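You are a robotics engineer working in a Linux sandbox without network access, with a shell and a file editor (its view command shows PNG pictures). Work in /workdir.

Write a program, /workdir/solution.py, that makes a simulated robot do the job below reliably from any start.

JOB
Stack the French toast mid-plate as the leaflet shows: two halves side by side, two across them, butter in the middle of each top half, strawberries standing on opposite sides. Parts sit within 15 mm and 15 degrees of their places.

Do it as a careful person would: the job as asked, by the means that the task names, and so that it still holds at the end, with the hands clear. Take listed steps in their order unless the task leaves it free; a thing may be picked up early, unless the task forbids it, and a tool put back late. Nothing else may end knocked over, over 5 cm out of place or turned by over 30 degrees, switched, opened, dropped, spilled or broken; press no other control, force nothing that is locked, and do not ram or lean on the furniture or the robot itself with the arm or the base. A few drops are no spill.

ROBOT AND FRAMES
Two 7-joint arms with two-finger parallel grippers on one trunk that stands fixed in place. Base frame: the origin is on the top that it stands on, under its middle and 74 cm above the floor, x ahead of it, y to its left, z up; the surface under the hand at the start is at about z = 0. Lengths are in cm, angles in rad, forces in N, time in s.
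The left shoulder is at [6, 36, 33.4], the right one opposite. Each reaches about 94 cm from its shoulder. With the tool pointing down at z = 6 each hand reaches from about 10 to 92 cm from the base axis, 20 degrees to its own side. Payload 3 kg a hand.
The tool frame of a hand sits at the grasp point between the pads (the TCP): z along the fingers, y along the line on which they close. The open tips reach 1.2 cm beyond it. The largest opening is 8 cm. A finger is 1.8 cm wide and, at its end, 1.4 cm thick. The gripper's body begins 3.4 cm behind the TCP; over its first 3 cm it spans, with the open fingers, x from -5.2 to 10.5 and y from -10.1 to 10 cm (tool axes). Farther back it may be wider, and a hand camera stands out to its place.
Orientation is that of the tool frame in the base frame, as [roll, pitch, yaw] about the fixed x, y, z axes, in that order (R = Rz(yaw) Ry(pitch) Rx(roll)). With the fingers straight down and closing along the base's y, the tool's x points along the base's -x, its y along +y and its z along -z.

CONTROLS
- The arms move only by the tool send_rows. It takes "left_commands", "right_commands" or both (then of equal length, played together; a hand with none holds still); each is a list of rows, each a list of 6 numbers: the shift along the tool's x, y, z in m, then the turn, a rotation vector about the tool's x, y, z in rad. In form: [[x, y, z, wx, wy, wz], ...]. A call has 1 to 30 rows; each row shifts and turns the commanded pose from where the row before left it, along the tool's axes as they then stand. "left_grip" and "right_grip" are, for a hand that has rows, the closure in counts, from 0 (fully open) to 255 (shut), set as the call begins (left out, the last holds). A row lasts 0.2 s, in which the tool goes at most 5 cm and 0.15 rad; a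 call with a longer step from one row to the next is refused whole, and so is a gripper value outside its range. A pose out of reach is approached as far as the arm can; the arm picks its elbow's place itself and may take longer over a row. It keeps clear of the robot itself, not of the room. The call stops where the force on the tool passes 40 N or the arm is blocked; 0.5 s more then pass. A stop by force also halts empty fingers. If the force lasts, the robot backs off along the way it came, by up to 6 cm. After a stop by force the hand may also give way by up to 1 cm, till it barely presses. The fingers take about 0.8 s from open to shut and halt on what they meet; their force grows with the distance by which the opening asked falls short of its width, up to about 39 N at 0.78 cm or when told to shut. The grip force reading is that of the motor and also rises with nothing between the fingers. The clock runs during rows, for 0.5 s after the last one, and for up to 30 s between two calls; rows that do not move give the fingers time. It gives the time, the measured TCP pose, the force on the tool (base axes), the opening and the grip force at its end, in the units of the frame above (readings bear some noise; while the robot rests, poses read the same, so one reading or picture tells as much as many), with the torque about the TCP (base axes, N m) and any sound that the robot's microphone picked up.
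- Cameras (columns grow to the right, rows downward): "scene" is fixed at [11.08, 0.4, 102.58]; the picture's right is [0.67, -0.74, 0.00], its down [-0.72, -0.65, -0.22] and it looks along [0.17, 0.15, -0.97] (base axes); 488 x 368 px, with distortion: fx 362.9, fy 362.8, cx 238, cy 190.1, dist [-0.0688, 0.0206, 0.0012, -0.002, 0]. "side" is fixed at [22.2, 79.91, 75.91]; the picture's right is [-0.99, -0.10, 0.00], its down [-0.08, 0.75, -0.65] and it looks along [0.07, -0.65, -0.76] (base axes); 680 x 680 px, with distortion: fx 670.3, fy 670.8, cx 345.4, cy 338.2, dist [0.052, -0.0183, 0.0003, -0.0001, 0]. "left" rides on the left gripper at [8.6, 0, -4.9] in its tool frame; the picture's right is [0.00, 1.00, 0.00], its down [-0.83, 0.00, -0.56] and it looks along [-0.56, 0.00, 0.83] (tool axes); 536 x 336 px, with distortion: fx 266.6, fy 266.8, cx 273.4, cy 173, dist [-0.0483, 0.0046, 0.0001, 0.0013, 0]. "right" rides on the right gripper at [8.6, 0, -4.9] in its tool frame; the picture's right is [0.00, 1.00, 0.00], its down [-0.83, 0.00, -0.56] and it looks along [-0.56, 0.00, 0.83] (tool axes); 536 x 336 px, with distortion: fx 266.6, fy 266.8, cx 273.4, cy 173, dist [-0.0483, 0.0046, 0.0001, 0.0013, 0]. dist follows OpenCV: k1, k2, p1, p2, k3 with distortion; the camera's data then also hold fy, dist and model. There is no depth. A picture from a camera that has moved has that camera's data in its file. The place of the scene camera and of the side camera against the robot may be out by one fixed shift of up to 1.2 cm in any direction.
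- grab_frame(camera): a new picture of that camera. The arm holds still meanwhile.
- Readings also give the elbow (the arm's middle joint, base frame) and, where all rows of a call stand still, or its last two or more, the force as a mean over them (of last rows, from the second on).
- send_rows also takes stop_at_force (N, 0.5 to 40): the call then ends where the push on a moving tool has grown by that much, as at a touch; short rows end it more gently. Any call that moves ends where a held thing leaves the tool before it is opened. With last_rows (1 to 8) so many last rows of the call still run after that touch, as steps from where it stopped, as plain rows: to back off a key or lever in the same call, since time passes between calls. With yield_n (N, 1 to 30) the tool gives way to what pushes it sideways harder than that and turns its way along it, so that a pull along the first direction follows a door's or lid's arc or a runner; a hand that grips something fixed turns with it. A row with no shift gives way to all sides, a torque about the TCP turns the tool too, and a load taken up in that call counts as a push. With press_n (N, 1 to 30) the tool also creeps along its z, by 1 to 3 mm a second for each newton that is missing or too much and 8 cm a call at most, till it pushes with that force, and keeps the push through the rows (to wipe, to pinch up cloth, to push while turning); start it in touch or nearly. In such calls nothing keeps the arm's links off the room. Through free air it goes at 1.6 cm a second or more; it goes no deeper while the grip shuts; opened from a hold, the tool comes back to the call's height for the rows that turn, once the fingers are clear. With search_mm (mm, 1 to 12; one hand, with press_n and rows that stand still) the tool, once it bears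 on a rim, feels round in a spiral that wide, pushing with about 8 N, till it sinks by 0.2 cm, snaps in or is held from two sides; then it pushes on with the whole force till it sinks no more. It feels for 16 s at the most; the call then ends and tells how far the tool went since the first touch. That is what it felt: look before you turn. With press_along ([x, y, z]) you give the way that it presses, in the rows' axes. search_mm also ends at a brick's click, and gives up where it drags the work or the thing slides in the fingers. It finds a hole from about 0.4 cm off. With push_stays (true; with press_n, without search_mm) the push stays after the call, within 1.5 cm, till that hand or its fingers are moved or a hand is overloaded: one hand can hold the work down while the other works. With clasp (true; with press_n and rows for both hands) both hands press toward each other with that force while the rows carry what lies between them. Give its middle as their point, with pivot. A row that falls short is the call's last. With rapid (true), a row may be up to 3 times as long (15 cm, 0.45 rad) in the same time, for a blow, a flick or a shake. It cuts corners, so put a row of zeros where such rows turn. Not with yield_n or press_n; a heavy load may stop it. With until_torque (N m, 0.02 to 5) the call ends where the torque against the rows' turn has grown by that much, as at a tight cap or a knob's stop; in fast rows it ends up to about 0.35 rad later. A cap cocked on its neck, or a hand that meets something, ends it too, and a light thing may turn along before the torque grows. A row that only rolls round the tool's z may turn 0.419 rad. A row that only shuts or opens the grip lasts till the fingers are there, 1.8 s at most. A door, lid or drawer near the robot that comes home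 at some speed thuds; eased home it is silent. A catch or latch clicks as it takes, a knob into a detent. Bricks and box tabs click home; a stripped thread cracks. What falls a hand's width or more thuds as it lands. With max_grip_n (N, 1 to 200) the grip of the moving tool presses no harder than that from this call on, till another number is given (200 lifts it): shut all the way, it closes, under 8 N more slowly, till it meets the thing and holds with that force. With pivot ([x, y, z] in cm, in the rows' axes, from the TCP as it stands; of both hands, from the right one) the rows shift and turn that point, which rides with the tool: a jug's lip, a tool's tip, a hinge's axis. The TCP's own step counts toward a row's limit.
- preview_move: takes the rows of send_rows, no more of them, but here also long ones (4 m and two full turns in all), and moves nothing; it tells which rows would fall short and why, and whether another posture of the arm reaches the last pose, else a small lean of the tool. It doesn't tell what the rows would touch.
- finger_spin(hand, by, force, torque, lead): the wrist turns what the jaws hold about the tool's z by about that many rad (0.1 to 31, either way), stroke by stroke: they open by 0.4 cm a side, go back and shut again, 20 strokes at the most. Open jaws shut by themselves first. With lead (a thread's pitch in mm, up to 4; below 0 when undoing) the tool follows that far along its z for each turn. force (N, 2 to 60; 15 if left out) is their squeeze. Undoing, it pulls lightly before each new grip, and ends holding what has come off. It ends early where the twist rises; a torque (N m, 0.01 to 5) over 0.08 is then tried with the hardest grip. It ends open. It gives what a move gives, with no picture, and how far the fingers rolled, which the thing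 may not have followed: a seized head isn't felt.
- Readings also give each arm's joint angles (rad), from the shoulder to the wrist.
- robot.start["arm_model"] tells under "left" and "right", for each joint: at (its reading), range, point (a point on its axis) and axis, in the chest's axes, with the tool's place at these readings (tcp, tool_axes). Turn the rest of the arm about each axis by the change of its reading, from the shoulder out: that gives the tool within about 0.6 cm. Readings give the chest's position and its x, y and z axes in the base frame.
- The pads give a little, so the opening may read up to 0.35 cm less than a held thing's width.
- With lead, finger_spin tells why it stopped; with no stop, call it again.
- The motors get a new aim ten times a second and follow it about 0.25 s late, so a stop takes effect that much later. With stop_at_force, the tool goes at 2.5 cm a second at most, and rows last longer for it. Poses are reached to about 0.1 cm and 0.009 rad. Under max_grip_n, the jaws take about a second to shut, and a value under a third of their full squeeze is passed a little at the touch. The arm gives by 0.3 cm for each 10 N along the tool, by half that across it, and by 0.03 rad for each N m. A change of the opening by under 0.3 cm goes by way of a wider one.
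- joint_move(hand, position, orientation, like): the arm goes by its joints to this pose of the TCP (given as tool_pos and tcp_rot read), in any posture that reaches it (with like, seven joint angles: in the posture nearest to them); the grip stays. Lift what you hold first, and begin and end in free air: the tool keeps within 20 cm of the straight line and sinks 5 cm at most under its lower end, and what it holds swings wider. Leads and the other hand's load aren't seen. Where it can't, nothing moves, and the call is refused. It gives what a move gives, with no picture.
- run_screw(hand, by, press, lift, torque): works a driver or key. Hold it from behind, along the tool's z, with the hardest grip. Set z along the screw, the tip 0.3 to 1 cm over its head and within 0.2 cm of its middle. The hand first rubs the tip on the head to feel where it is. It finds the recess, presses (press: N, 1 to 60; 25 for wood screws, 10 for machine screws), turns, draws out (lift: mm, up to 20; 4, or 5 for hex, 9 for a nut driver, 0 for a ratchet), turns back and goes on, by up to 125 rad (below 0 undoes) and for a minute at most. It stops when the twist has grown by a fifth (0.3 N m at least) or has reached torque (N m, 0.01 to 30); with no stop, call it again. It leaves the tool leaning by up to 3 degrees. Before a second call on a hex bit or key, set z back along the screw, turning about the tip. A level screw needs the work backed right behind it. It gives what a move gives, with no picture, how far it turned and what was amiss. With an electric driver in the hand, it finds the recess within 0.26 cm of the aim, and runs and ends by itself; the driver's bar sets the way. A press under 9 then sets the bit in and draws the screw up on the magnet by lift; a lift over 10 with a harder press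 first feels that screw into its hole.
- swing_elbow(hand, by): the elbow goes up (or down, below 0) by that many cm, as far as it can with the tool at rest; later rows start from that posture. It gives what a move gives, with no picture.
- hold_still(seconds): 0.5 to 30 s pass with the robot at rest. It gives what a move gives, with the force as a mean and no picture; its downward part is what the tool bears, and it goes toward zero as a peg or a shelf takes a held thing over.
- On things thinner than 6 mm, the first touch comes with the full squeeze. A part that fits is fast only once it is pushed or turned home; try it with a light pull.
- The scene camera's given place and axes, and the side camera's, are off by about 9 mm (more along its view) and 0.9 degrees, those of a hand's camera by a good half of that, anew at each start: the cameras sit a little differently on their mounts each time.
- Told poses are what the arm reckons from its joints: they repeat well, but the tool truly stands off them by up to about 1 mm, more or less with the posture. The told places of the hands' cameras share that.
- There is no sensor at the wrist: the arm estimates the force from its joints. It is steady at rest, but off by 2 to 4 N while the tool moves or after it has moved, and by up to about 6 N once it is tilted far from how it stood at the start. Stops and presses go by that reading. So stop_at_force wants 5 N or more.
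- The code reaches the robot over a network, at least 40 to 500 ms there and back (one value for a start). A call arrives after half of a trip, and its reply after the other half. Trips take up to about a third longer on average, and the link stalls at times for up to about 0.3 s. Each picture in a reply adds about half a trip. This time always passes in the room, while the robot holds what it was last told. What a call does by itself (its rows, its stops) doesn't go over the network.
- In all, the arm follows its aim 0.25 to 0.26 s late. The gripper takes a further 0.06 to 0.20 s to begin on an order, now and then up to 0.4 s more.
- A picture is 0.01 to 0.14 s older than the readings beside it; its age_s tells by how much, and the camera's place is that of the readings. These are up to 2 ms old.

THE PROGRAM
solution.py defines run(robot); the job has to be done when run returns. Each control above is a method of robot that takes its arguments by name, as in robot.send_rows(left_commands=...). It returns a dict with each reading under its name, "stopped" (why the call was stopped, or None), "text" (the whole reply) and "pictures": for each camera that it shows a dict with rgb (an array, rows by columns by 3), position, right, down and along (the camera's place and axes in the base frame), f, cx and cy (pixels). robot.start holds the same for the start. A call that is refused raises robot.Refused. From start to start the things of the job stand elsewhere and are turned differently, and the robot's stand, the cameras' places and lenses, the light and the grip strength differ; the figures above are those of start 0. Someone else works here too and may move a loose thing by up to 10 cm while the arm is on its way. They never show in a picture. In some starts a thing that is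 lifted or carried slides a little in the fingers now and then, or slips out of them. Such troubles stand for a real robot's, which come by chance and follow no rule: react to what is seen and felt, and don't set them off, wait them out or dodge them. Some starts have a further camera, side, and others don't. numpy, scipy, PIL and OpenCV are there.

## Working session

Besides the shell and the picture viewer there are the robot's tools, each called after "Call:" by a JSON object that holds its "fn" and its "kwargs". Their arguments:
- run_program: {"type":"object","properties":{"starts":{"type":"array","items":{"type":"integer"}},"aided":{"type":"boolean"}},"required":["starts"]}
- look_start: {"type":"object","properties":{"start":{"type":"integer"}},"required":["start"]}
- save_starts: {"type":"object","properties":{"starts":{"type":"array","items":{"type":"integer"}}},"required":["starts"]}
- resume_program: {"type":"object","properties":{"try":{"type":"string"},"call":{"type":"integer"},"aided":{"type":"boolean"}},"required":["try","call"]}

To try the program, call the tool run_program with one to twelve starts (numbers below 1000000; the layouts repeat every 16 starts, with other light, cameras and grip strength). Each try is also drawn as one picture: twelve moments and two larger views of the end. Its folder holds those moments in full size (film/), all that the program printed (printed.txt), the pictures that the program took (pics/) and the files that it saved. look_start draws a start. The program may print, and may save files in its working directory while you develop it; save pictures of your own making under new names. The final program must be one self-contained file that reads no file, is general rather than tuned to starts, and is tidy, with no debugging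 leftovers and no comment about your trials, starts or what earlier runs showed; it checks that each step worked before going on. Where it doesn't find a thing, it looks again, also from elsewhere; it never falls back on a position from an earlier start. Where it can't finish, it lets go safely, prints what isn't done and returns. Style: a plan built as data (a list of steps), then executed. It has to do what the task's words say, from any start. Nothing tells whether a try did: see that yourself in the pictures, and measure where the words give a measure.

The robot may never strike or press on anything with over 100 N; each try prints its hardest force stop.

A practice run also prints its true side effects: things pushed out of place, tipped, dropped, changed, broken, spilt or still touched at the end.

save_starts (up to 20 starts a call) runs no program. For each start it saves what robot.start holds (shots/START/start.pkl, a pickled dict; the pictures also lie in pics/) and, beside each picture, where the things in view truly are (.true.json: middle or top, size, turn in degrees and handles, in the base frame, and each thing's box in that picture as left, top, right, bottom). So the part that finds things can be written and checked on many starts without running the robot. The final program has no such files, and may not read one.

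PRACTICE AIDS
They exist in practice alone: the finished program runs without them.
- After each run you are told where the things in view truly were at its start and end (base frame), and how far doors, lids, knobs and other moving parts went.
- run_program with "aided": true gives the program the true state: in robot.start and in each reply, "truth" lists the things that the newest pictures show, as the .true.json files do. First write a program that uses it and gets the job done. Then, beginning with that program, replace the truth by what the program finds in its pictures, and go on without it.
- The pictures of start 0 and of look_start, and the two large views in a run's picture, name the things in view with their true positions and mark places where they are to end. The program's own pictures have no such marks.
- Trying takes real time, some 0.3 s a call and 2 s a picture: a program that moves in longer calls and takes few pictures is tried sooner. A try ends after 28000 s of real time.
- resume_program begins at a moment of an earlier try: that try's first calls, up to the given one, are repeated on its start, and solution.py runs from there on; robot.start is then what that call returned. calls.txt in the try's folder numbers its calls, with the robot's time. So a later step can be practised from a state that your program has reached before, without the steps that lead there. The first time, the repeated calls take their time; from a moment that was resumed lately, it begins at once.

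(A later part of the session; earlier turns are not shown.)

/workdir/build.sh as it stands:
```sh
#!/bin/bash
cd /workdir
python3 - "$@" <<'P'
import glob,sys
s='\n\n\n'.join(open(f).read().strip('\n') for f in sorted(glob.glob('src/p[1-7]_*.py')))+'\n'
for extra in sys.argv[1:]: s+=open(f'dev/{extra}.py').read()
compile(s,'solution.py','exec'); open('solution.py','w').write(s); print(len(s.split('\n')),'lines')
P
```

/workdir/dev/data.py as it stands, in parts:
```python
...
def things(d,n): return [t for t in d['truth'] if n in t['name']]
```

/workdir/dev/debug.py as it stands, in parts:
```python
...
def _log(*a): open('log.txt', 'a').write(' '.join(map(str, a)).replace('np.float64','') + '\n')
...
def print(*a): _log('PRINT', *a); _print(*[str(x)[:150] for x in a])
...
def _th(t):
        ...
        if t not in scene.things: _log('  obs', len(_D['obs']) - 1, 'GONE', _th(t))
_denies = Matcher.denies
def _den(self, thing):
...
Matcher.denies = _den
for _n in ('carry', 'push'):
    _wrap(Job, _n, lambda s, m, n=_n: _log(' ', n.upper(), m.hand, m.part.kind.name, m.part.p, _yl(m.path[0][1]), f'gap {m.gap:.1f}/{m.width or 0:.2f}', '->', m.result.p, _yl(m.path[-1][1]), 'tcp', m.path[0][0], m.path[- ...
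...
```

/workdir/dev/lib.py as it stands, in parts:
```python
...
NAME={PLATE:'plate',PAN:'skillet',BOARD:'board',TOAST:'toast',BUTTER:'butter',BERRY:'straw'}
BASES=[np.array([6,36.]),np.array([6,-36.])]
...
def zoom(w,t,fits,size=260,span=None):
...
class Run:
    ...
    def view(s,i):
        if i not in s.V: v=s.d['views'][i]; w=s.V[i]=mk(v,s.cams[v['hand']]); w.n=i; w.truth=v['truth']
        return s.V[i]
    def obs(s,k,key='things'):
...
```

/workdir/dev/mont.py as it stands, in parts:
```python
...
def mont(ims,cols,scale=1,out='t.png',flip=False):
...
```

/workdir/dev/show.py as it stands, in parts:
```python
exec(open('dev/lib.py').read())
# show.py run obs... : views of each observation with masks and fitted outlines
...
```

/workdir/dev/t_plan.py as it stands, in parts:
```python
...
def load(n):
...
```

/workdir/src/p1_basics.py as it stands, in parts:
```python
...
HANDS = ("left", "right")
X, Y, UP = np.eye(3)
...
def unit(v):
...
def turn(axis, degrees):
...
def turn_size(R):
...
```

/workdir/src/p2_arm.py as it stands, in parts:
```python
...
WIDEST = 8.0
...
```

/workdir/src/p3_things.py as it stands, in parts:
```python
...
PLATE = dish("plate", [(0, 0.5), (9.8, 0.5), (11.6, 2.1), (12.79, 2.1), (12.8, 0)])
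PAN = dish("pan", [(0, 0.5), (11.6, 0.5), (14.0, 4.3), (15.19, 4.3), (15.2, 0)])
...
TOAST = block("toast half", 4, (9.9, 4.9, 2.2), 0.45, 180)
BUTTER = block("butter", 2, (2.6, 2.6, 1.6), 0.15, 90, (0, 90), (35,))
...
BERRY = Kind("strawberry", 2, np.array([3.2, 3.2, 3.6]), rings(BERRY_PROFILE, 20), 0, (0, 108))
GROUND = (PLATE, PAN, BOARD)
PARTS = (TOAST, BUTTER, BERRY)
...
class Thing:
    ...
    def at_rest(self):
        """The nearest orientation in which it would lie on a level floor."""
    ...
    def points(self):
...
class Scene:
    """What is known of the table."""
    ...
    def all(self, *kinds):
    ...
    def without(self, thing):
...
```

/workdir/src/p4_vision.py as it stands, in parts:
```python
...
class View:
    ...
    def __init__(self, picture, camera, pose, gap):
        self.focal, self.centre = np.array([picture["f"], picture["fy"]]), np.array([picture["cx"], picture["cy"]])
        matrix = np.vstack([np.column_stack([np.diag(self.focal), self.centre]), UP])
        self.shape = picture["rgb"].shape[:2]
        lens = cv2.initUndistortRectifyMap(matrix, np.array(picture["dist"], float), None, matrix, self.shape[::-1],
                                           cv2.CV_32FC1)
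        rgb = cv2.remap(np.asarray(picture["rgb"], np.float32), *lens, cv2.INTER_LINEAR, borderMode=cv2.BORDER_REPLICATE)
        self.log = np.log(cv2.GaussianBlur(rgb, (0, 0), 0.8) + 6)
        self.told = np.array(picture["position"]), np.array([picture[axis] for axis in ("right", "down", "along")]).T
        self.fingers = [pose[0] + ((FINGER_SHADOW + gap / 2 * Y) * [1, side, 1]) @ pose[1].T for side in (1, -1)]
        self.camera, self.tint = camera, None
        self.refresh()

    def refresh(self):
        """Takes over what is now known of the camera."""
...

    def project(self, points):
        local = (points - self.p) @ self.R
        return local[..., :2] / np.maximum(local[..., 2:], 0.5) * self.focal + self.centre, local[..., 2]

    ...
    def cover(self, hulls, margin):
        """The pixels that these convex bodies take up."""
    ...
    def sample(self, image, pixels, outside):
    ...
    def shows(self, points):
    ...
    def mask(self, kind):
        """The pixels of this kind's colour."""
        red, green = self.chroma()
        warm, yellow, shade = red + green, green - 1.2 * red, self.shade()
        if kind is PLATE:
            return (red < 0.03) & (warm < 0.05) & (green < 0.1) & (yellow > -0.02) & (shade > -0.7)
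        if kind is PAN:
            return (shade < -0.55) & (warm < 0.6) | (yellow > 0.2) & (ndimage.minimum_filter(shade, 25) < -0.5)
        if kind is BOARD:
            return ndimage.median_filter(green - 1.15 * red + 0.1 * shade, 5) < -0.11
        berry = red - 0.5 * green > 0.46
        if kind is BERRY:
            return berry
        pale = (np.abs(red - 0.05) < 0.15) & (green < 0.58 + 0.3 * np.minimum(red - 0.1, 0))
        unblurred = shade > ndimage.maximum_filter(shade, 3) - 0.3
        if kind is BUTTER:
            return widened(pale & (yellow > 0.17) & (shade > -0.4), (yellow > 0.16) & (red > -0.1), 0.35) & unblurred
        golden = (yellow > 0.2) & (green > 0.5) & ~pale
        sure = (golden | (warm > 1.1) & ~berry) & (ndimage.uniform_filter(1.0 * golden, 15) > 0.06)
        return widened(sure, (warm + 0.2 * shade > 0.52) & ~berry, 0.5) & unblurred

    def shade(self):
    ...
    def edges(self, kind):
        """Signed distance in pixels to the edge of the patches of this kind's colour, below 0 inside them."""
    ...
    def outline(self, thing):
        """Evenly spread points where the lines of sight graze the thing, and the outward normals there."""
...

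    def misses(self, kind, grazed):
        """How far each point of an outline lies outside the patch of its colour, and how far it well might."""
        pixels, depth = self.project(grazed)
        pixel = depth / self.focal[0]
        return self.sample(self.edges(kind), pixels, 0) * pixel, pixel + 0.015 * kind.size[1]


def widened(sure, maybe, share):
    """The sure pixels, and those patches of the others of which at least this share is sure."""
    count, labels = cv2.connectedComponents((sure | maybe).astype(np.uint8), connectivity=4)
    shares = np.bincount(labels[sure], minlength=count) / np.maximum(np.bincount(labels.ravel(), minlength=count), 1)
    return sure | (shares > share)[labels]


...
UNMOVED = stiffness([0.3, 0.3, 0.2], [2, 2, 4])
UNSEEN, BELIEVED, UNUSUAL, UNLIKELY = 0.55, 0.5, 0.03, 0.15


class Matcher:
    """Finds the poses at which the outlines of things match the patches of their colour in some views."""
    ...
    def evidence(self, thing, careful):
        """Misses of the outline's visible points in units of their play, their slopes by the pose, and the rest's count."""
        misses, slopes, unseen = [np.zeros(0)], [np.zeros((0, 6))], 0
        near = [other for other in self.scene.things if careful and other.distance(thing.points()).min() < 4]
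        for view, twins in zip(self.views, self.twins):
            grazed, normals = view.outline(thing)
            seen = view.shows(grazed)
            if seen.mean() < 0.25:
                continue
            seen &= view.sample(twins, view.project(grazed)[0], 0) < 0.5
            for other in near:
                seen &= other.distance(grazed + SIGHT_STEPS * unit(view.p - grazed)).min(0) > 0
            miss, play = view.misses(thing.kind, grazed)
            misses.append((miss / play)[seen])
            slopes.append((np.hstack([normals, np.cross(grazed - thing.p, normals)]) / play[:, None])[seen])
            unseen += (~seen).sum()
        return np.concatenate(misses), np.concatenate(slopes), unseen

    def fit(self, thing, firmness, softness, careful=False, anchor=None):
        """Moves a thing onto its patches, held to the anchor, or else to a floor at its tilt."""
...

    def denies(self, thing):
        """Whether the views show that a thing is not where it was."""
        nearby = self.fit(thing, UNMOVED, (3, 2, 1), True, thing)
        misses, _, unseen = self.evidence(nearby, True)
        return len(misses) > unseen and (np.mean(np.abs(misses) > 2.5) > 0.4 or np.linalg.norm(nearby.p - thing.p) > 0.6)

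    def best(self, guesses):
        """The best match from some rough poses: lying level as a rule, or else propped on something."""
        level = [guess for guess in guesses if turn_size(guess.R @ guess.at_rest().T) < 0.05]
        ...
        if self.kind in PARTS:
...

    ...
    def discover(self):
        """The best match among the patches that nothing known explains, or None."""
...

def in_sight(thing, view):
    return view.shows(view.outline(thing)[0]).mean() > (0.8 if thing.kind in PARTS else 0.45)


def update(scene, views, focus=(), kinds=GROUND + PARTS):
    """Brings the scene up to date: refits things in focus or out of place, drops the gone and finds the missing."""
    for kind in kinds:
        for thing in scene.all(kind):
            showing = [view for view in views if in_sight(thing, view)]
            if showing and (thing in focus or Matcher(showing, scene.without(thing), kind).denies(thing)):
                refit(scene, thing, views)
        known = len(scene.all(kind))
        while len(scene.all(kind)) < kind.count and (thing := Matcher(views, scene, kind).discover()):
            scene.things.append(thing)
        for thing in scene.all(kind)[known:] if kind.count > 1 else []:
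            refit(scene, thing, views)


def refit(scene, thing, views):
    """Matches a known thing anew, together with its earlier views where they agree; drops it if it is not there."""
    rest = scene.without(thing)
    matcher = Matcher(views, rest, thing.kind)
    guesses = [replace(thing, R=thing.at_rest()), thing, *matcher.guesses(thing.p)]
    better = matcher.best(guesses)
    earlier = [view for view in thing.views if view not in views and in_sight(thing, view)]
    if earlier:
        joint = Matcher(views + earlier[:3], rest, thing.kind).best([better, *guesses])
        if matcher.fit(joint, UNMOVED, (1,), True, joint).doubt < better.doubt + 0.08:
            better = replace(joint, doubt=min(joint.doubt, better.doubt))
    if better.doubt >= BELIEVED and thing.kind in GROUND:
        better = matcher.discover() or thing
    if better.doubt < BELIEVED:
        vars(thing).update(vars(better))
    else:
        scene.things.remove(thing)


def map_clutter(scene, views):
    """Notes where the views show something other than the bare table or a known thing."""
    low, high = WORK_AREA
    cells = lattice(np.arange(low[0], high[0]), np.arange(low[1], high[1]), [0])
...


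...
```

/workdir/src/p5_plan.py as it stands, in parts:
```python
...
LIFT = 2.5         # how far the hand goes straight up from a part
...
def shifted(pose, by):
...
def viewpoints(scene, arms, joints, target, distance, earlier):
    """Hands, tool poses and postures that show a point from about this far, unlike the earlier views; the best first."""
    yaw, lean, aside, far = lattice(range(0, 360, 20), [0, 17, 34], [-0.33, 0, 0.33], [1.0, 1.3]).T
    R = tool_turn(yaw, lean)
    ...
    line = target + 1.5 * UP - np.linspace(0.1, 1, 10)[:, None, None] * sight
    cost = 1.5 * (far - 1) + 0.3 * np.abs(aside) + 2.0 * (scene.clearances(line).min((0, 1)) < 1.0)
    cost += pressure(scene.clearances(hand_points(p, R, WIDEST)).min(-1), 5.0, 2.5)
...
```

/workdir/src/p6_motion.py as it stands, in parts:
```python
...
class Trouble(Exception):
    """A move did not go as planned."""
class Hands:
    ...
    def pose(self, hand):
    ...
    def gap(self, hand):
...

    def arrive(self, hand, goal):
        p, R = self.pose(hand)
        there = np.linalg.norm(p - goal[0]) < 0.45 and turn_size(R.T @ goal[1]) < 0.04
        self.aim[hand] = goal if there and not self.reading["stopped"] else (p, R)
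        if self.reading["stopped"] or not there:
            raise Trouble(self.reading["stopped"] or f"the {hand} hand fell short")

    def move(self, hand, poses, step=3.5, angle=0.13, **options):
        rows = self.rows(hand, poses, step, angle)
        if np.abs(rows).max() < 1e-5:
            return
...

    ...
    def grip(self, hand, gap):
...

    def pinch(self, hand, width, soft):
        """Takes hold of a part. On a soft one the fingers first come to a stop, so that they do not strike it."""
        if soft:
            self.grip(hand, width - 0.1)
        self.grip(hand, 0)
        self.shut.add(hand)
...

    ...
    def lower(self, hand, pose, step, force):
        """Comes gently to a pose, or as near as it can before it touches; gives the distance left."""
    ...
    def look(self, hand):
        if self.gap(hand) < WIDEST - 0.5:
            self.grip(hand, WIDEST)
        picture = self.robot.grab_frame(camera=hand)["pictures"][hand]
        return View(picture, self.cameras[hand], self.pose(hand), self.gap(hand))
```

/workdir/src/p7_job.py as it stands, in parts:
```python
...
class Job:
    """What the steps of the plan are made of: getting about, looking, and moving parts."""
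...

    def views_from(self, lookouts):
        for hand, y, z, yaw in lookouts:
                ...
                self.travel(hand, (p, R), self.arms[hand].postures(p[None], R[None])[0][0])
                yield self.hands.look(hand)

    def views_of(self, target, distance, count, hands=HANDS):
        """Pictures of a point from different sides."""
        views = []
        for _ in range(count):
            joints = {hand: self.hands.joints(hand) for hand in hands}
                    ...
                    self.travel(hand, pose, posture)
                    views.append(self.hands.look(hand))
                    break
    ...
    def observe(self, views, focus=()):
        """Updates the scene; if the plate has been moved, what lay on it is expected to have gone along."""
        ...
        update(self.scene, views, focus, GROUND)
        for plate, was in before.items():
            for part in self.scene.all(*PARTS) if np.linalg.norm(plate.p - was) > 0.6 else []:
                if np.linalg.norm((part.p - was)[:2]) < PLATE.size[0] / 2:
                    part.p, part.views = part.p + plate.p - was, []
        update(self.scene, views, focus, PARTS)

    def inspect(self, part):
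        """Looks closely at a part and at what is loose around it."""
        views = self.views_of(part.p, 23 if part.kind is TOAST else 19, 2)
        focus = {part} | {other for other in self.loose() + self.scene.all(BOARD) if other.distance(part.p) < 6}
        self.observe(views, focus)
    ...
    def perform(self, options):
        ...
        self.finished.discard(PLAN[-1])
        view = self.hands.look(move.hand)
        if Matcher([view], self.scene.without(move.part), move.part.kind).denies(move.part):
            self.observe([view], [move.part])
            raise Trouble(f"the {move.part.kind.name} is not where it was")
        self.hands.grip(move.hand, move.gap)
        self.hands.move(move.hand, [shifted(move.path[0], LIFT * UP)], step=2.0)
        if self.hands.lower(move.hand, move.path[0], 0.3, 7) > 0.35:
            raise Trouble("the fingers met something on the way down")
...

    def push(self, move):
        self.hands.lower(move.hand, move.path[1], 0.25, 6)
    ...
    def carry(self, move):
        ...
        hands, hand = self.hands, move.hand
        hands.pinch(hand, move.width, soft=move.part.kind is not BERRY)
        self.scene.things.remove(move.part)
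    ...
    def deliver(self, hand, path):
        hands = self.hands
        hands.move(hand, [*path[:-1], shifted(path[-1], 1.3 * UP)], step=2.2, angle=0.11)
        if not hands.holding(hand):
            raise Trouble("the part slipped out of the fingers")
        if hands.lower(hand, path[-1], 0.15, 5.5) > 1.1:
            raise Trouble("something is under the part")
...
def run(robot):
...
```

View /workdir/t.png

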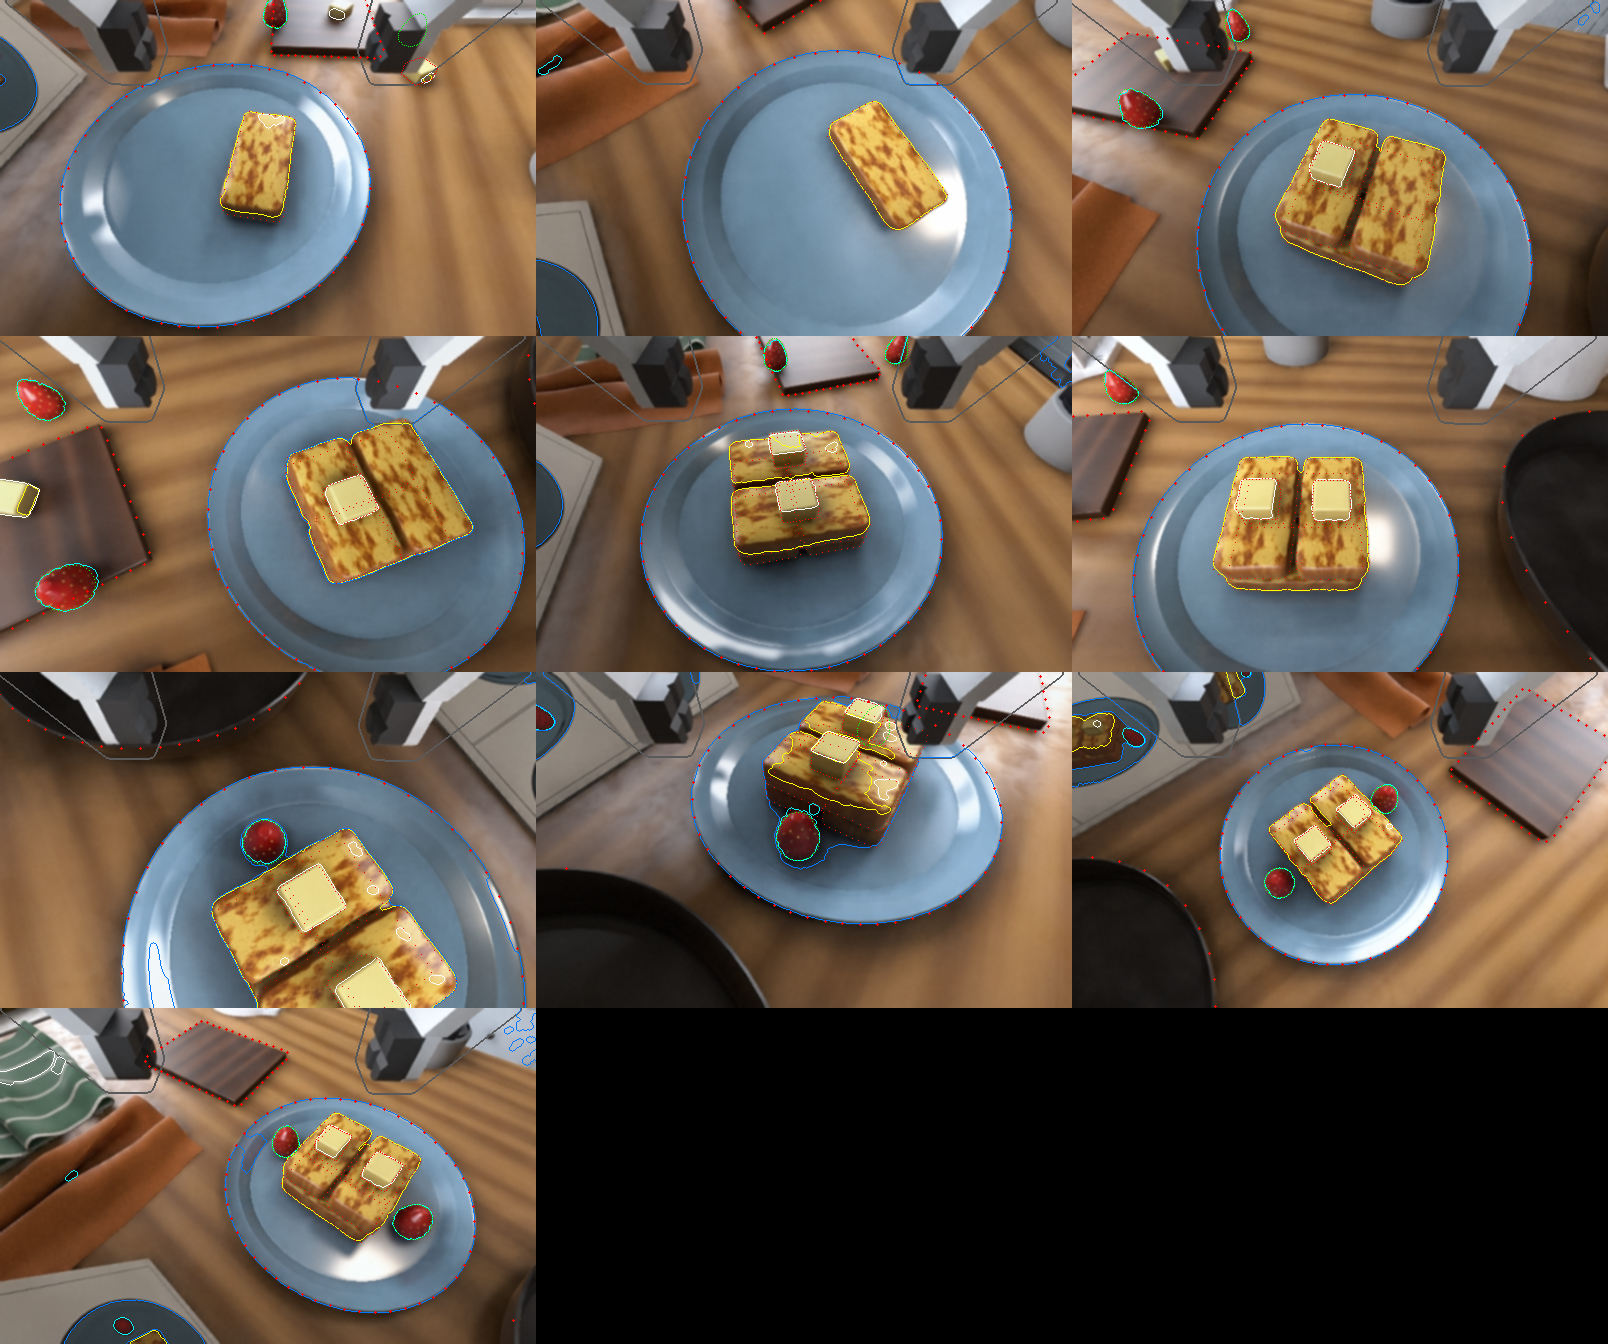

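```bash
cd /workdir && cat dev/data.py; python3 - <<'P'
import pickle
d=pickle.load(open('/workdir/runs/014_start11/run.pkl','rb'))
for g in d['views'][-1]['truth'][:5]: print(g)
P
cat > dev/t_masks.py <<'E'
exec(open('dev/lib.py').read())
# t_masks.py [-s kind] runs... : share of each true outline that the mask misses
args=sys.argv[1:]; show=None
if args[0]=='-s': show=args[1]; args=args[2:]
def truth_scene(r,v):
    out=[]
    for g in v['truth']:
        for k,n in NAME.items():
            if n in g['name'] and k is not PAN and g.get('n')==v['call']:
                t=Thing(k,np.array(g['centre'],float),turn(UP,g['yaw'])); t.ok=g['tilt']<3 or g['tilt']>177 and k is not BERRY; out.append(t)
    return out
res=[]
for pat in args:
  for dn in sorted(glob.glob(f'/workdir/runs/{pat}*/run.pkl')):
    r=Run(dn.split('/')[-2]); pan=[t for t in r.obs(1,'after')[0].things if t.kind is PAN]
    for i,v in enumerate(r.d['views']):
        if i<10: continue
        ts=truth_scene(r,v); w=r.view(i); sc=Scene(BASES,ts+pan); pl=sc.all(PLATE)
        for t in sc.all(*PARTS):
            if t.ok and in_sight(t,w) and np.linalg.norm(t.p-w.p)<36:
                m,_,u=Matcher([w],sc.without(t),t.kind).evidence(t,True)
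                on=bool(pl) and np.linalg.norm((t.p-pl[0].p)[:2])<12
                if len(m)>=16: res.append((np.mean(np.abs(m)>2.5),np.minimum(np.abs(m)/2.5,1).mean(),t.kind.name[:5]+('/plate' if on else ''),r.dir[-11:],i,np.degrees(np.arccos(-unit(t.p-w.p)[2])),zoom(w,t,[t],200) if show and show==t.kind.name[:5]+('/plate' if on else '') else None))
        r.V.clear()
for k in sorted({x[2] for x in res}):
    a=np.array([(x[0],x[1],x[5]) for x in res if x[2]==k]); st=a[:,2]<25
    print(f'{k:12s} n {len(a)} bad mean {a[:,0].mean():.3f} >0.2: {(a[:,0]>.2).sum()} >0.4: {(a[:,0]>.4).sum()} cost {a[:,1].mean():.3f} | steep n {st.sum()} bad {a[st,0].mean():.3f} max {a[st,0].max(initial=0):.2f}')
if show:
    xs=sorted([x for x in res if x[2]==show],key=lambda x:-x[0])[:24]
    for x in xs: cv2.putText(x[6],f'{x[3][:3]}/{x[3][9:]} v{x[4]} {x[0]:.2f} {x[5]:.0f}',(2,12),0,.42,(255,255,255),1)
    mont([x[6] for x in xs],8,1)
E
time python3 dev/t_masks.py -s toast/plate 014
```

```text
import pickle,glob,numpy as np,cv2,sys
np.set_printoptions(precision=2,suppress=True,linewidth=200)
def sets(pat='runs/00[89]_*/data.pkl'):
    for f in sorted(glob.glob(pat)):
        d=pickle.load(open(f,'rb')); d['name']=f.split('/')[1]; yield d
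def things(d,n): return [t for t in d['truth'] if n in t['name']]
{'name': 'breakfast plate', 'centre': [32.7, 3.0, 1.1], 'size': [25.6, 25.6, 2.1], 'yaw': -92.0, 'tilt': 0, 'foot_top_z': [0.0, 2.1], 'n': 496}
{'name': 'french toast half', 'centre': [32.5, 0.3, 3.8], 'size': [9.9, 4.9, 2.2], 'yaw': -180.0, 'tilt': 0, 'foot_top_z': [2.7, 4.9], 'n': 496}
{'name': 'french toast half', 'centre': [35.3, 3.0, 1.6], 'size': [9.9, 4.9, 2.2], 'yaw': -90.0, 'tilt': 0, 'foot_top_z': [0.5, 2.7], 'n': 496}
{'name': 'butter piece', 'centre': [32.6, 0.4, 5.7], 'size': [2.6, 2.6, 1.6], 'yaw': 0.0, 'tilt': 0, 'foot_top_z': [4.9, 6.5], 'n': 496}
{'name': 'hulled strawberry', 'centre': [32.7, -4.9, 2.3], 'size': [3.2, 3.2, 3.6], 'yaw': 87.0, 'tilt': 0, 'foot_top_z': [0.5, 4.1], 'n': 496}
butte        n 18 bad mean 0.051 >0.2: 1 >0.4: 1 cost 0.278 | steep n 2 bad 0.000 max 0.00
butte/plate  n 16 bad mean 0.230 >0.2: 9 >0.4: 3 cost 0.499 | steep n 5 bad 0.121 max 0.31
straw        n 32 bad mean 0.000 >0.2: 0 >0.4: 0 cost 0.203 | steep n 12 bad 0.000 max 0.00
straw/plate  n 8 bad mean 0.000 >0.2: 0 >0.4: 0 cost 0.180 | steep n 2 bad 0.000 max 0.00
toast        n 128 bad mean 0.028 >0.2: 6 >0.4: 6 cost 0.211 | steep n 18 bad 0.000 max 0.00
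toast/plate  n 122 bad mean 0.131 >0.2: 21 >0.4: 18 cost 0.354 | steep n 44 bad 0.023 max 0.44
real	0m12.364s
user	0m12.581s
sys	0m1.062s
```

View /workdir/t.png

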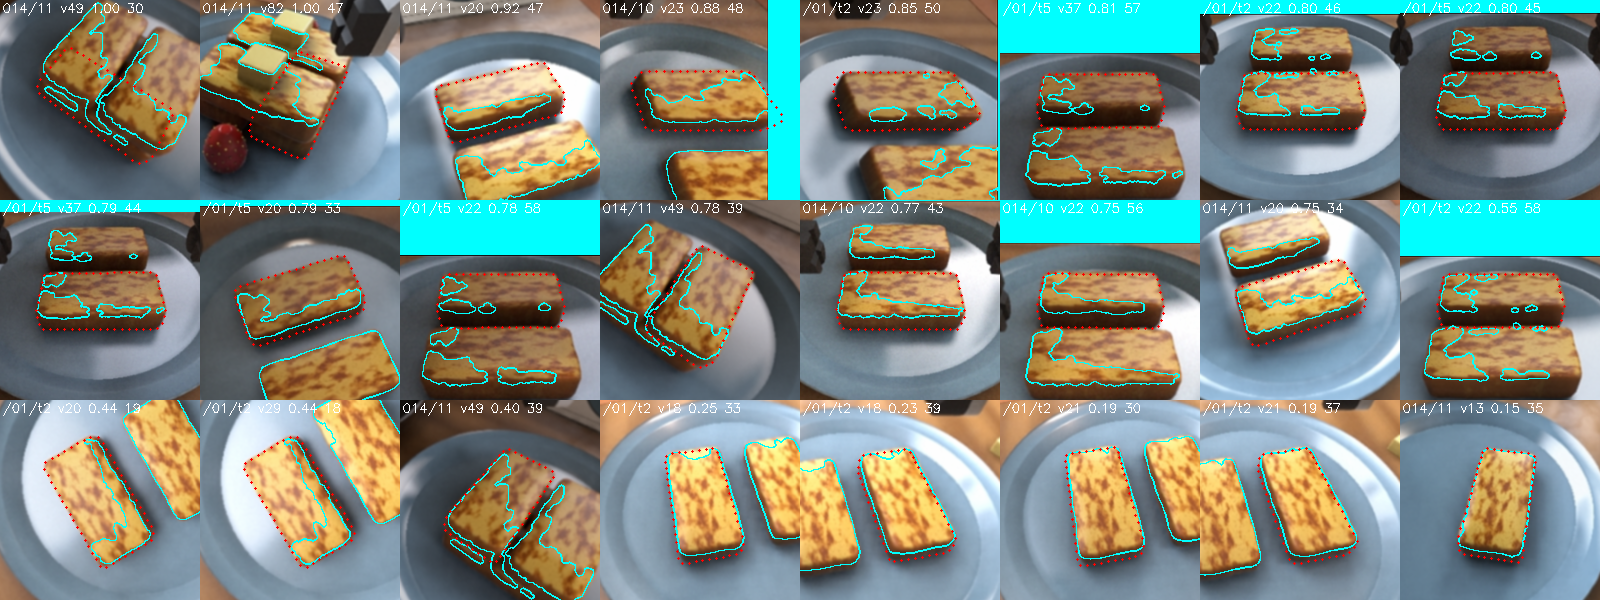

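```bash
cd /workdir && python3 - <<'P'
s=open('src/p4_vision.py').read()
s=s.replace("""        self.camera, self.tint = camera, None
        self.refresh()
""","""        self.camera, self.tint, self.on_plate = camera, None, False
        self.refresh()
""")
s=s.replace("""    def project(self, points):
""","""    def note_plate(self, plate):
        \"\"\"Notes where the plate is, for against it even toast in glare or deep shade can be told.\"\"\"
        self.on_plate = self.cover([plate.p + 0.93 * PLATE.shape], 0) > 0
        self.edge_maps.pop(TOAST, None)

    def project(self, points):
""",1)
s=s.replace("""        return widened(sure, (warm + 0.2 * shade > 0.52) & ~berry, 0.5) & unblurred
""","""        plain = widened(sure, (warm + 0.2 * shade > 0.52) & ~berry, 0.5)
        return np.where(self.on_plate, (warm > 0.35) & ~berry, plain) & unblurred
""")
open('src/p4_vision.py','w').write(s)
s=open('dev/lib.py').read()
s=s.replace("w.n=i; w.truth=v['truth']","w.n=i; w.truth=v['truth']; i>=10 and w.note_plate(Thing(PLATE,[p for n,p,_,_ in [o for o in s.d['obs'] if 'after' in o and min(o['views'],default=0)<=i][-1]['after'] if n=='plate'][0],np.eye(3)))")
open('dev/lib.py','w').write(s)
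P
python3 dev/t_masks.py -s toast/plate 014; cp t.png t1.png;  python3 dev/t_masks.py -s butte/plate 014 >/dev/null; python3 -c "
import cv2,numpy as np
a,b=cv2.imread('t1.png'),cv2.imread('t.png'); cv2.imwrite('t.png',np.vstack([a,b]))"
```

```text
butte        n 18 bad mean 0.051 >0.2: 1 >0.4: 1 cost 0.278 | steep n 2 bad 0.000 max 0.00
butte/plate  n 16 bad mean 0.230 >0.2: 9 >0.4: 3 cost 0.499 | steep n 5 bad 0.121 max 0.31
straw        n 32 bad mean 0.000 >0.2: 0 >0.4: 0 cost 0.203 | steep n 12 bad 0.000 max 0.00
straw/plate  n 8 bad mean 0.000 >0.2: 0 >0.4: 0 cost 0.180 | steep n 2 bad 0.000 max 0.00
toast        n 128 bad mean 0.028 >0.2: 6 >0.4: 6 cost 0.211 | steep n 18 bad 0.000 max 0.00
toast/plate  n 122 bad mean 0.002 >0.2: 0 >0.4: 0 cost 0.213 | steep n 44 bad 0.001 max 0.03
```

View /workdir/t.png

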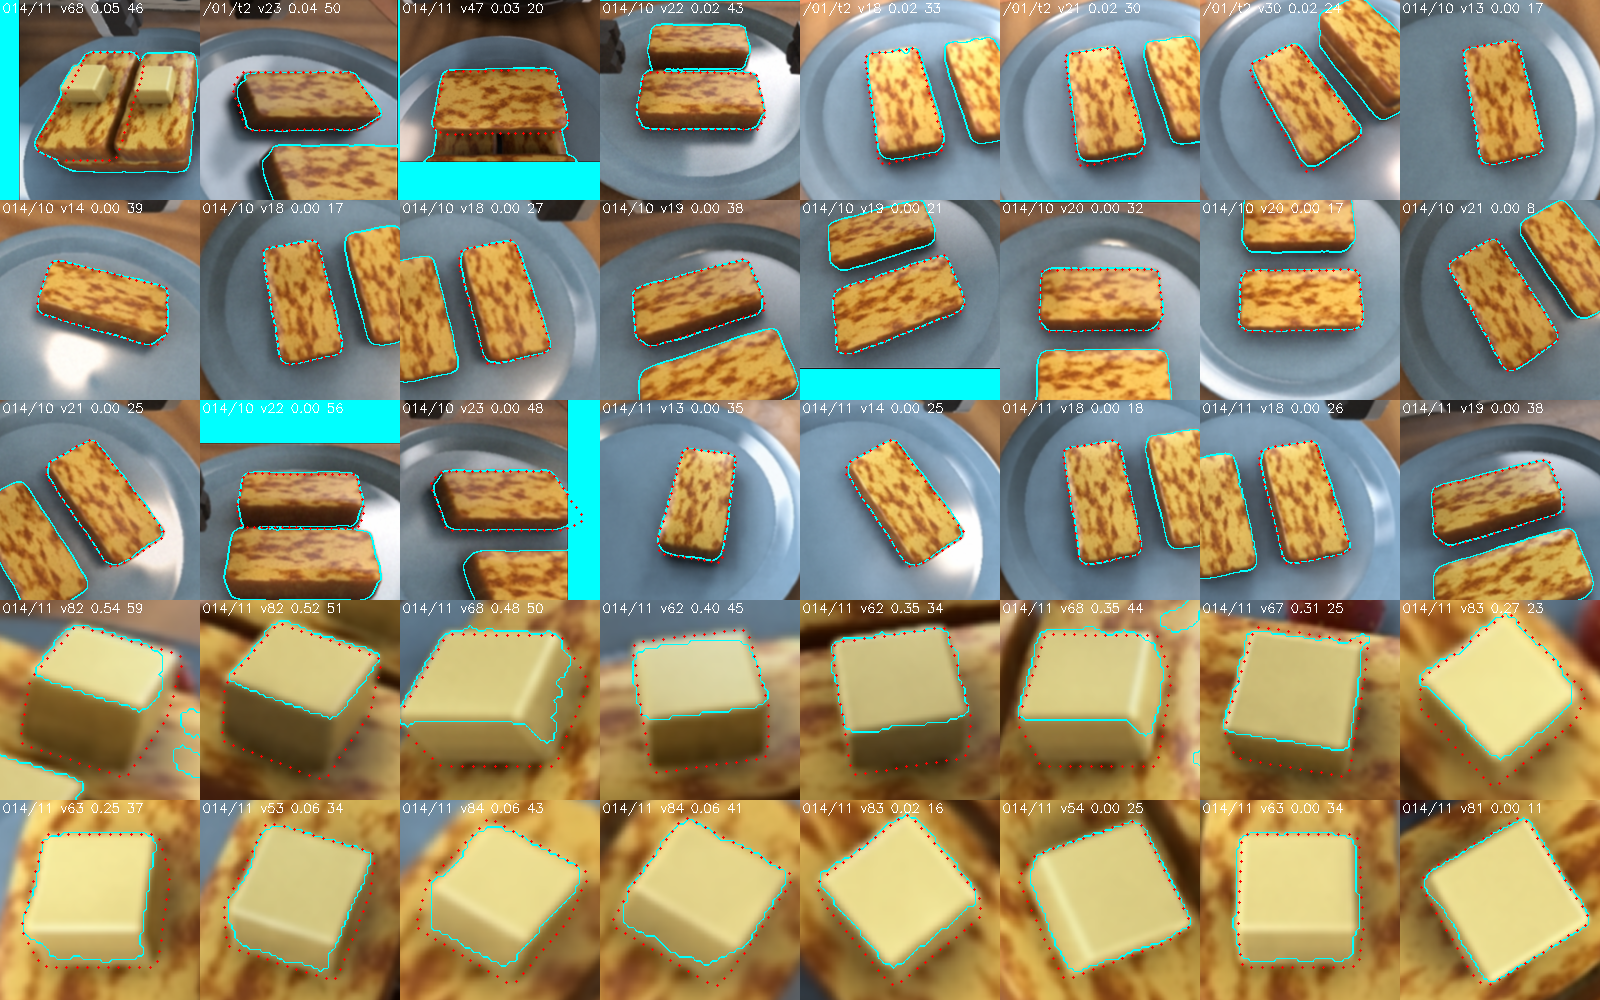

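```bash
cd /workdir && python3 - <<'P'
def sub(f,*pairs):
    s=open(f).read()
    for a,b in zip(pairs[::2],pairs[1::2]):
        assert s.count(a)==1,(f,s.count(a),a)
        s=s.replace(a,b)
    open(f,'w').write(s)
open('dev/sub.py','w').write('''def sub(f,*pairs):
    s=open(f).read()
    for a,b in zip(pairs[::2],pairs[1::2]):
        assert s.count(a)==1,(f,s.count(a),a)
        s=s.replace(a,b)
    open(f,'w').write(s)
def swap(f,a,b,new):
    s=open(f).read(); i=s.index(a); j=s.index(b,i) if b else len(s); open(f,'w').write(s[:i]+new+s[j:])
''')
exec(open('dev/sub.py').read())
swap('src/p4_vision.py','    def misses(self','\n\ndef widened','''    def misses(self, thing, grazed):
        """How far each point of an outline lies outside the patch of its colour, and how far it well might."""
        pixels, depth = self.project(grazed)
        miss, pixel = self.sample(self.edges(thing.kind), pixels, 0), depth / self.focal[0]
        if thing.kind is BUTTER and thing.bottom > 2.4:  # on toast, its sides may take the toast's colour
            rim = grazed * [1, 1, 0] + thing.points()[:, 2].max() * UP
            rim_miss = self.sample(self.edges(BUTTER), self.project(rim)[0], 0)
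            miss = np.where(np.abs(rim_miss) < np.abs(miss), rim_miss, miss)
        return miss * pixel, pixel + 0.015 * thing.kind.size[1]
''')
sub('src/p4_vision.py','view.misses(thing.kind, grazed)','view.misses(thing, grazed)',
'UNSEEN, BELIEVED, UNUSUAL, UNLIKELY = 0.55, 0.5, 0.03, 0.15\n','UNSEEN, BELIEVED, UNUSUAL, UNLIKELY = 0.55, 0.5, 0.03, 0.15  # degrees of doubt\nODD, DENIED = 0.22, 0.4                                     # degrees of surprise\n')
swap('src/p4_vision.py','    def denies(self','    def best(self','''    def surprise(self, thing):
        """How far the views speak against a thing being where it was: by its outline, or by a shift."""
        nearby = self.fit(thing, UNMOVED, (3, 2, 1), True, thing)
        misses, _, unseen = self.evidence(nearby, True)
        if len(misses) <= unseen:
            return 0.0
        return max(np.mean(np.abs(misses) > 2.5), 0.7 * np.linalg.norm(nearby.p - thing.p))

''')
swap('src/p4_vision.py','def in_sight(','def map_clutter','''def in_sight(thing, view):
    return view.shows(view.outline(thing)[0]).mean() > (0.8 if thing.kind in PARTS else 0.45)


def update(scene, views, focus=(), kinds=GROUND + PARTS):
    """Brings the scene up to date: refits things in focus or out of place, drops the gone and finds the missing."""
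    for kind in kinds:
        for thing in scene.all(kind):
            showing = [view for view in views if in_sight(thing, view)]
            close = [view for view in showing if np.linalg.norm(view.p - thing.p) < 27 + kind.size[0]]
            if thing in focus and showing:
                refit(scene, thing, views, True)
            elif Matcher(close, scene.without(thing), kind).surprise(thing) > DENIED:
                refit(scene, thing, views, all(view.sample(view.edges(kind), view.project(thing.p[None])[0], 0) > 0
                                               for view in showing))
        known = len(scene.all(kind))
        while len(scene.all(kind)) < kind.count and (thing := Matcher(views, scene, kind).discover()):
            scene.things.append(thing)
        for thing in scene.all(kind)[known:] if kind.count > 1 else []:
            refit(scene, thing, views, True)


def refit(scene, thing, views, may_be_gone):
    """Matches a known thing anew, together with its earlier views where they agree."""
    rest = scene.without(thing)
    matcher = Matcher(views, rest, thing.kind)
    guesses = [replace(thing, R=thing.at_rest()), thing, *matcher.guesses(thing.p)]
    better = matcher.best(guesses)
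    earlier = [view for view in thing.views if view not in views and in_sight(thing, view)]
    if earlier:
        joint = Matcher(views + earlier[:3], rest, thing.kind).best([better, *guesses])
        if matcher.fit(joint, UNMOVED, (1,), True, joint).doubt < better.doubt + 0.08:
            better = replace(joint, doubt=min(joint.doubt, better.doubt))
    if better.doubt >= BELIEVED and thing.kind in GROUND:
        better = matcher.discover() or thing
    if better.doubt < BELIEVED:
        vars(thing).update(vars(better))
    elif may_be_gone:
        scene.things.remove(thing)


''')
swap('src/p6_motion.py','    def arrive(self','    def move(self','''    def arrive(self, hand, goal):
        """Takes the measured pose as the start of the next move, so that errors do not add up."""
        way = np.linalg.norm(goal[0] - self.aim[hand][0])
        p, R = self.aim[hand] = self.pose(hand)
        if self.reading["stopped"]:
            raise Trouble(self.reading["stopped"])
        if np.linalg.norm(p - goal[0]) > 0.5 + 0.02 * way or turn_size(R.T @ goal[1]) > 0.05:
            raise Trouble(f"the {hand} hand fell short")

''')
sub('src/p6_motion.py','''    def pinch(self, hand, width, soft):
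        """Takes hold of a part. On a soft one the fingers first come to a stop, so that they do not strike it."""
        if soft:
            self.grip(hand, width - 0.1)
''','''    def pinch(self, hand, width):
''','''        if self.gap(hand) < WIDEST - 0.5:
            self.grip(hand, WIDEST)
''','')
sub('src/p7_job.py',', soft=move.part.kind is not BERRY','',
'''    def views_from(self, lookouts):''','''    def look(self, hand, wide=True):
        """A picture from where the hand is, as a rule with the fingers well out of the way."""
        if wide and self.hands.gap(hand) < WIDEST - 0.5:
            self.hands.grip(hand, WIDEST)
        view = self.hands.look(hand)
        for plate in self.scene.all(PLATE):
            view.note_plate(plate)
        return view

    def views_from(self, lookouts):''',
'yield self.hands.look(hand)','yield self.look(hand)',
'views.append(self.hands.look(hand))','views.append(self.look(hand))',
'''    def views_of(self, target, distance, count, hands=HANDS):
        """Pictures of a point from different sides."""
        views = []
''','''    def views_of(self, target, distance, count, hands=HANDS, earlier=()):
        """The earlier pictures and so many more of a point, all from different sides."""
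        views = list(earlier)
''',
'''        for plate, was in before.items():
            for part in self.scene.all(*PARTS) if np.linalg.norm(plate.p - was) > 0.6 else []:
                if np.linalg.norm((part.p - was)[:2]) < PLATE.size[0] / 2:
                    part.p, part.views = part.p + plate.p - was, []
''','''        for plate, was in before.items():
            if np.linalg.norm(plate.p - was) > 0.6:
                for view in views:
                    view.note_plate(plate)
                for part in self.scene.all(*PARTS):
                    if np.linalg.norm((part.p - was)[:2]) < PLATE.size[0] / 2:
                        part.p, part.views = part.p + plate.p - was, []
''',
'''        """Looks closely at a part and at what is loose around it."""
        views = self.views_of(part.p, 23 if part.kind is TOAST else 19, 2)
''','''        """Looks closely at a part and at what is loose around it; and again, from further off, if it seems amiss."""
        views = self.views_of(part.p, 23 if part.kind is TOAST else 19, 2)
        if self.surprise(part, views) > ODD:
            views = self.views_of(part.p, 28, 2, earlier=views)
''',
'''    def inspect(self, part):''','''    def surprise(self, part, views):
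        return Matcher(views, self.scene.without(part), part.kind).surprise(part)

    def inspect(self, part):''',
'''        view = self.hands.look(move.hand)
        if Matcher([view], self.scene.without(move.part), move.part.kind).denies(move.part):
            self.observe([view], [move.part])
            raise Trouble(f"the {move.part.kind.name} is not where it was")
        self.hands.grip(move.hand, move.gap)
        self.hands.move(move.hand, [shifted(move.path[0], LIFT * UP)], step=2.0)
''','''        self.confirm(move.part, self.look(move.hand))
        self.hands.grip(move.hand, move.gap)
        self.hands.move(move.hand, [shifted(move.path[0], LIFT * UP)], step=2.0)
        _log('  low', self.surprise(move.part, [self.look(move.hand, wide=False)]))
''',
'''    def push(self, move):''','''    def confirm(self, part, view):
        if self.surprise(part, [view]) > DENIED:
            raise Trouble(f"the {part.kind.name} does not seem to be where it was")

    def push(self, move):''',
'''        hands.move(hand, [*path[:-1], shifted(path[-1], 1.3 * UP)], step=2.2, angle=0.11)
''','''        hands.move(hand, [*path[:-1], shifted(path[-1], LIFT * UP)], step=2.2, angle=0.11)
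''','hands.lower(hand, path[-1], 0.15, 5.5)','hands.lower(hand, path[-1], 0.18, 6)')
sub('src/p5_plan.py','''    cost = 1.5 * (far - 1) + 0.3 * np.abs(aside) + 2.0''','''    cost = 1.5 * (far - 1) + 0.3 * np.abs(aside) + 4.0 * (1 + unit(sight)[:, 2])
    cost += 2.0''','[0, 17, 34], [-0.33','[0, 12, 23, 34], [-0.33')
swap('dev/debug.py','_denies = Matcher.denies','for _n in','''_sur = Job.surprise
def _den(self, thing, views):
    r = _sur(self, thing, views); M = Matcher(views, self.scene.without(thing), thing.kind)
    t = M.fit(thing, UNMOVED, (3, 2, 1), True, thing); m, _, u = M.evidence(t, True)
    _log('  SURPRISE' if r > ODD else '   # surprise', _tb.extract_stack()[-2].name, f'{r:.2f}', [v.n for v in views], 'seen', len(m), 'unseen', u, 'bad', (np.abs(m) > 2.5).sum(), 'shift', t.p - thing.p, _th(thing))
    return r
Job.surprise = _den
''')
P
sed -i "s/        _log('  low', self.surprise(move.part, \[self.look(move.hand, wide=False)\]))/        self.surprise(move.part, [self.look(move.hand, wide=False)])/" src/p7_job.py
./build.sh debug; python3 dev/t_masks.py 014
```

```text
1701 lines
butte        n 18 bad mean 0.051 >0.2: 1 >0.4: 1 cost 0.278 | steep n 2 bad 0.000 max 0.00
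butte/plate  n 16 bad mean 0.013 >0.2: 0 >0.4: 0 cost 0.239 | steep n 5 bad 0.000 max 0.00
straw        n 32 bad mean 0.000 >0.2: 0 >0.4: 0 cost 0.203 | steep n 12 bad 0.000 max 0.00
straw/plate  n 8 bad mean 0.000 >0.2: 0 >0.4: 0 cost 0.180 | steep n 2 bad 0.000 max 0.00
toast        n 128 bad mean 0.028 >0.2: 6 >0.4: 6 cost 0.211 | steep n 18 bad 0.000 max 0.00
toast/plate  n 122 bad mean 0.002 >0.2: 0 >0.4: 0 cost 0.213 | steep n 44 bad 0.001 max 0.03
```

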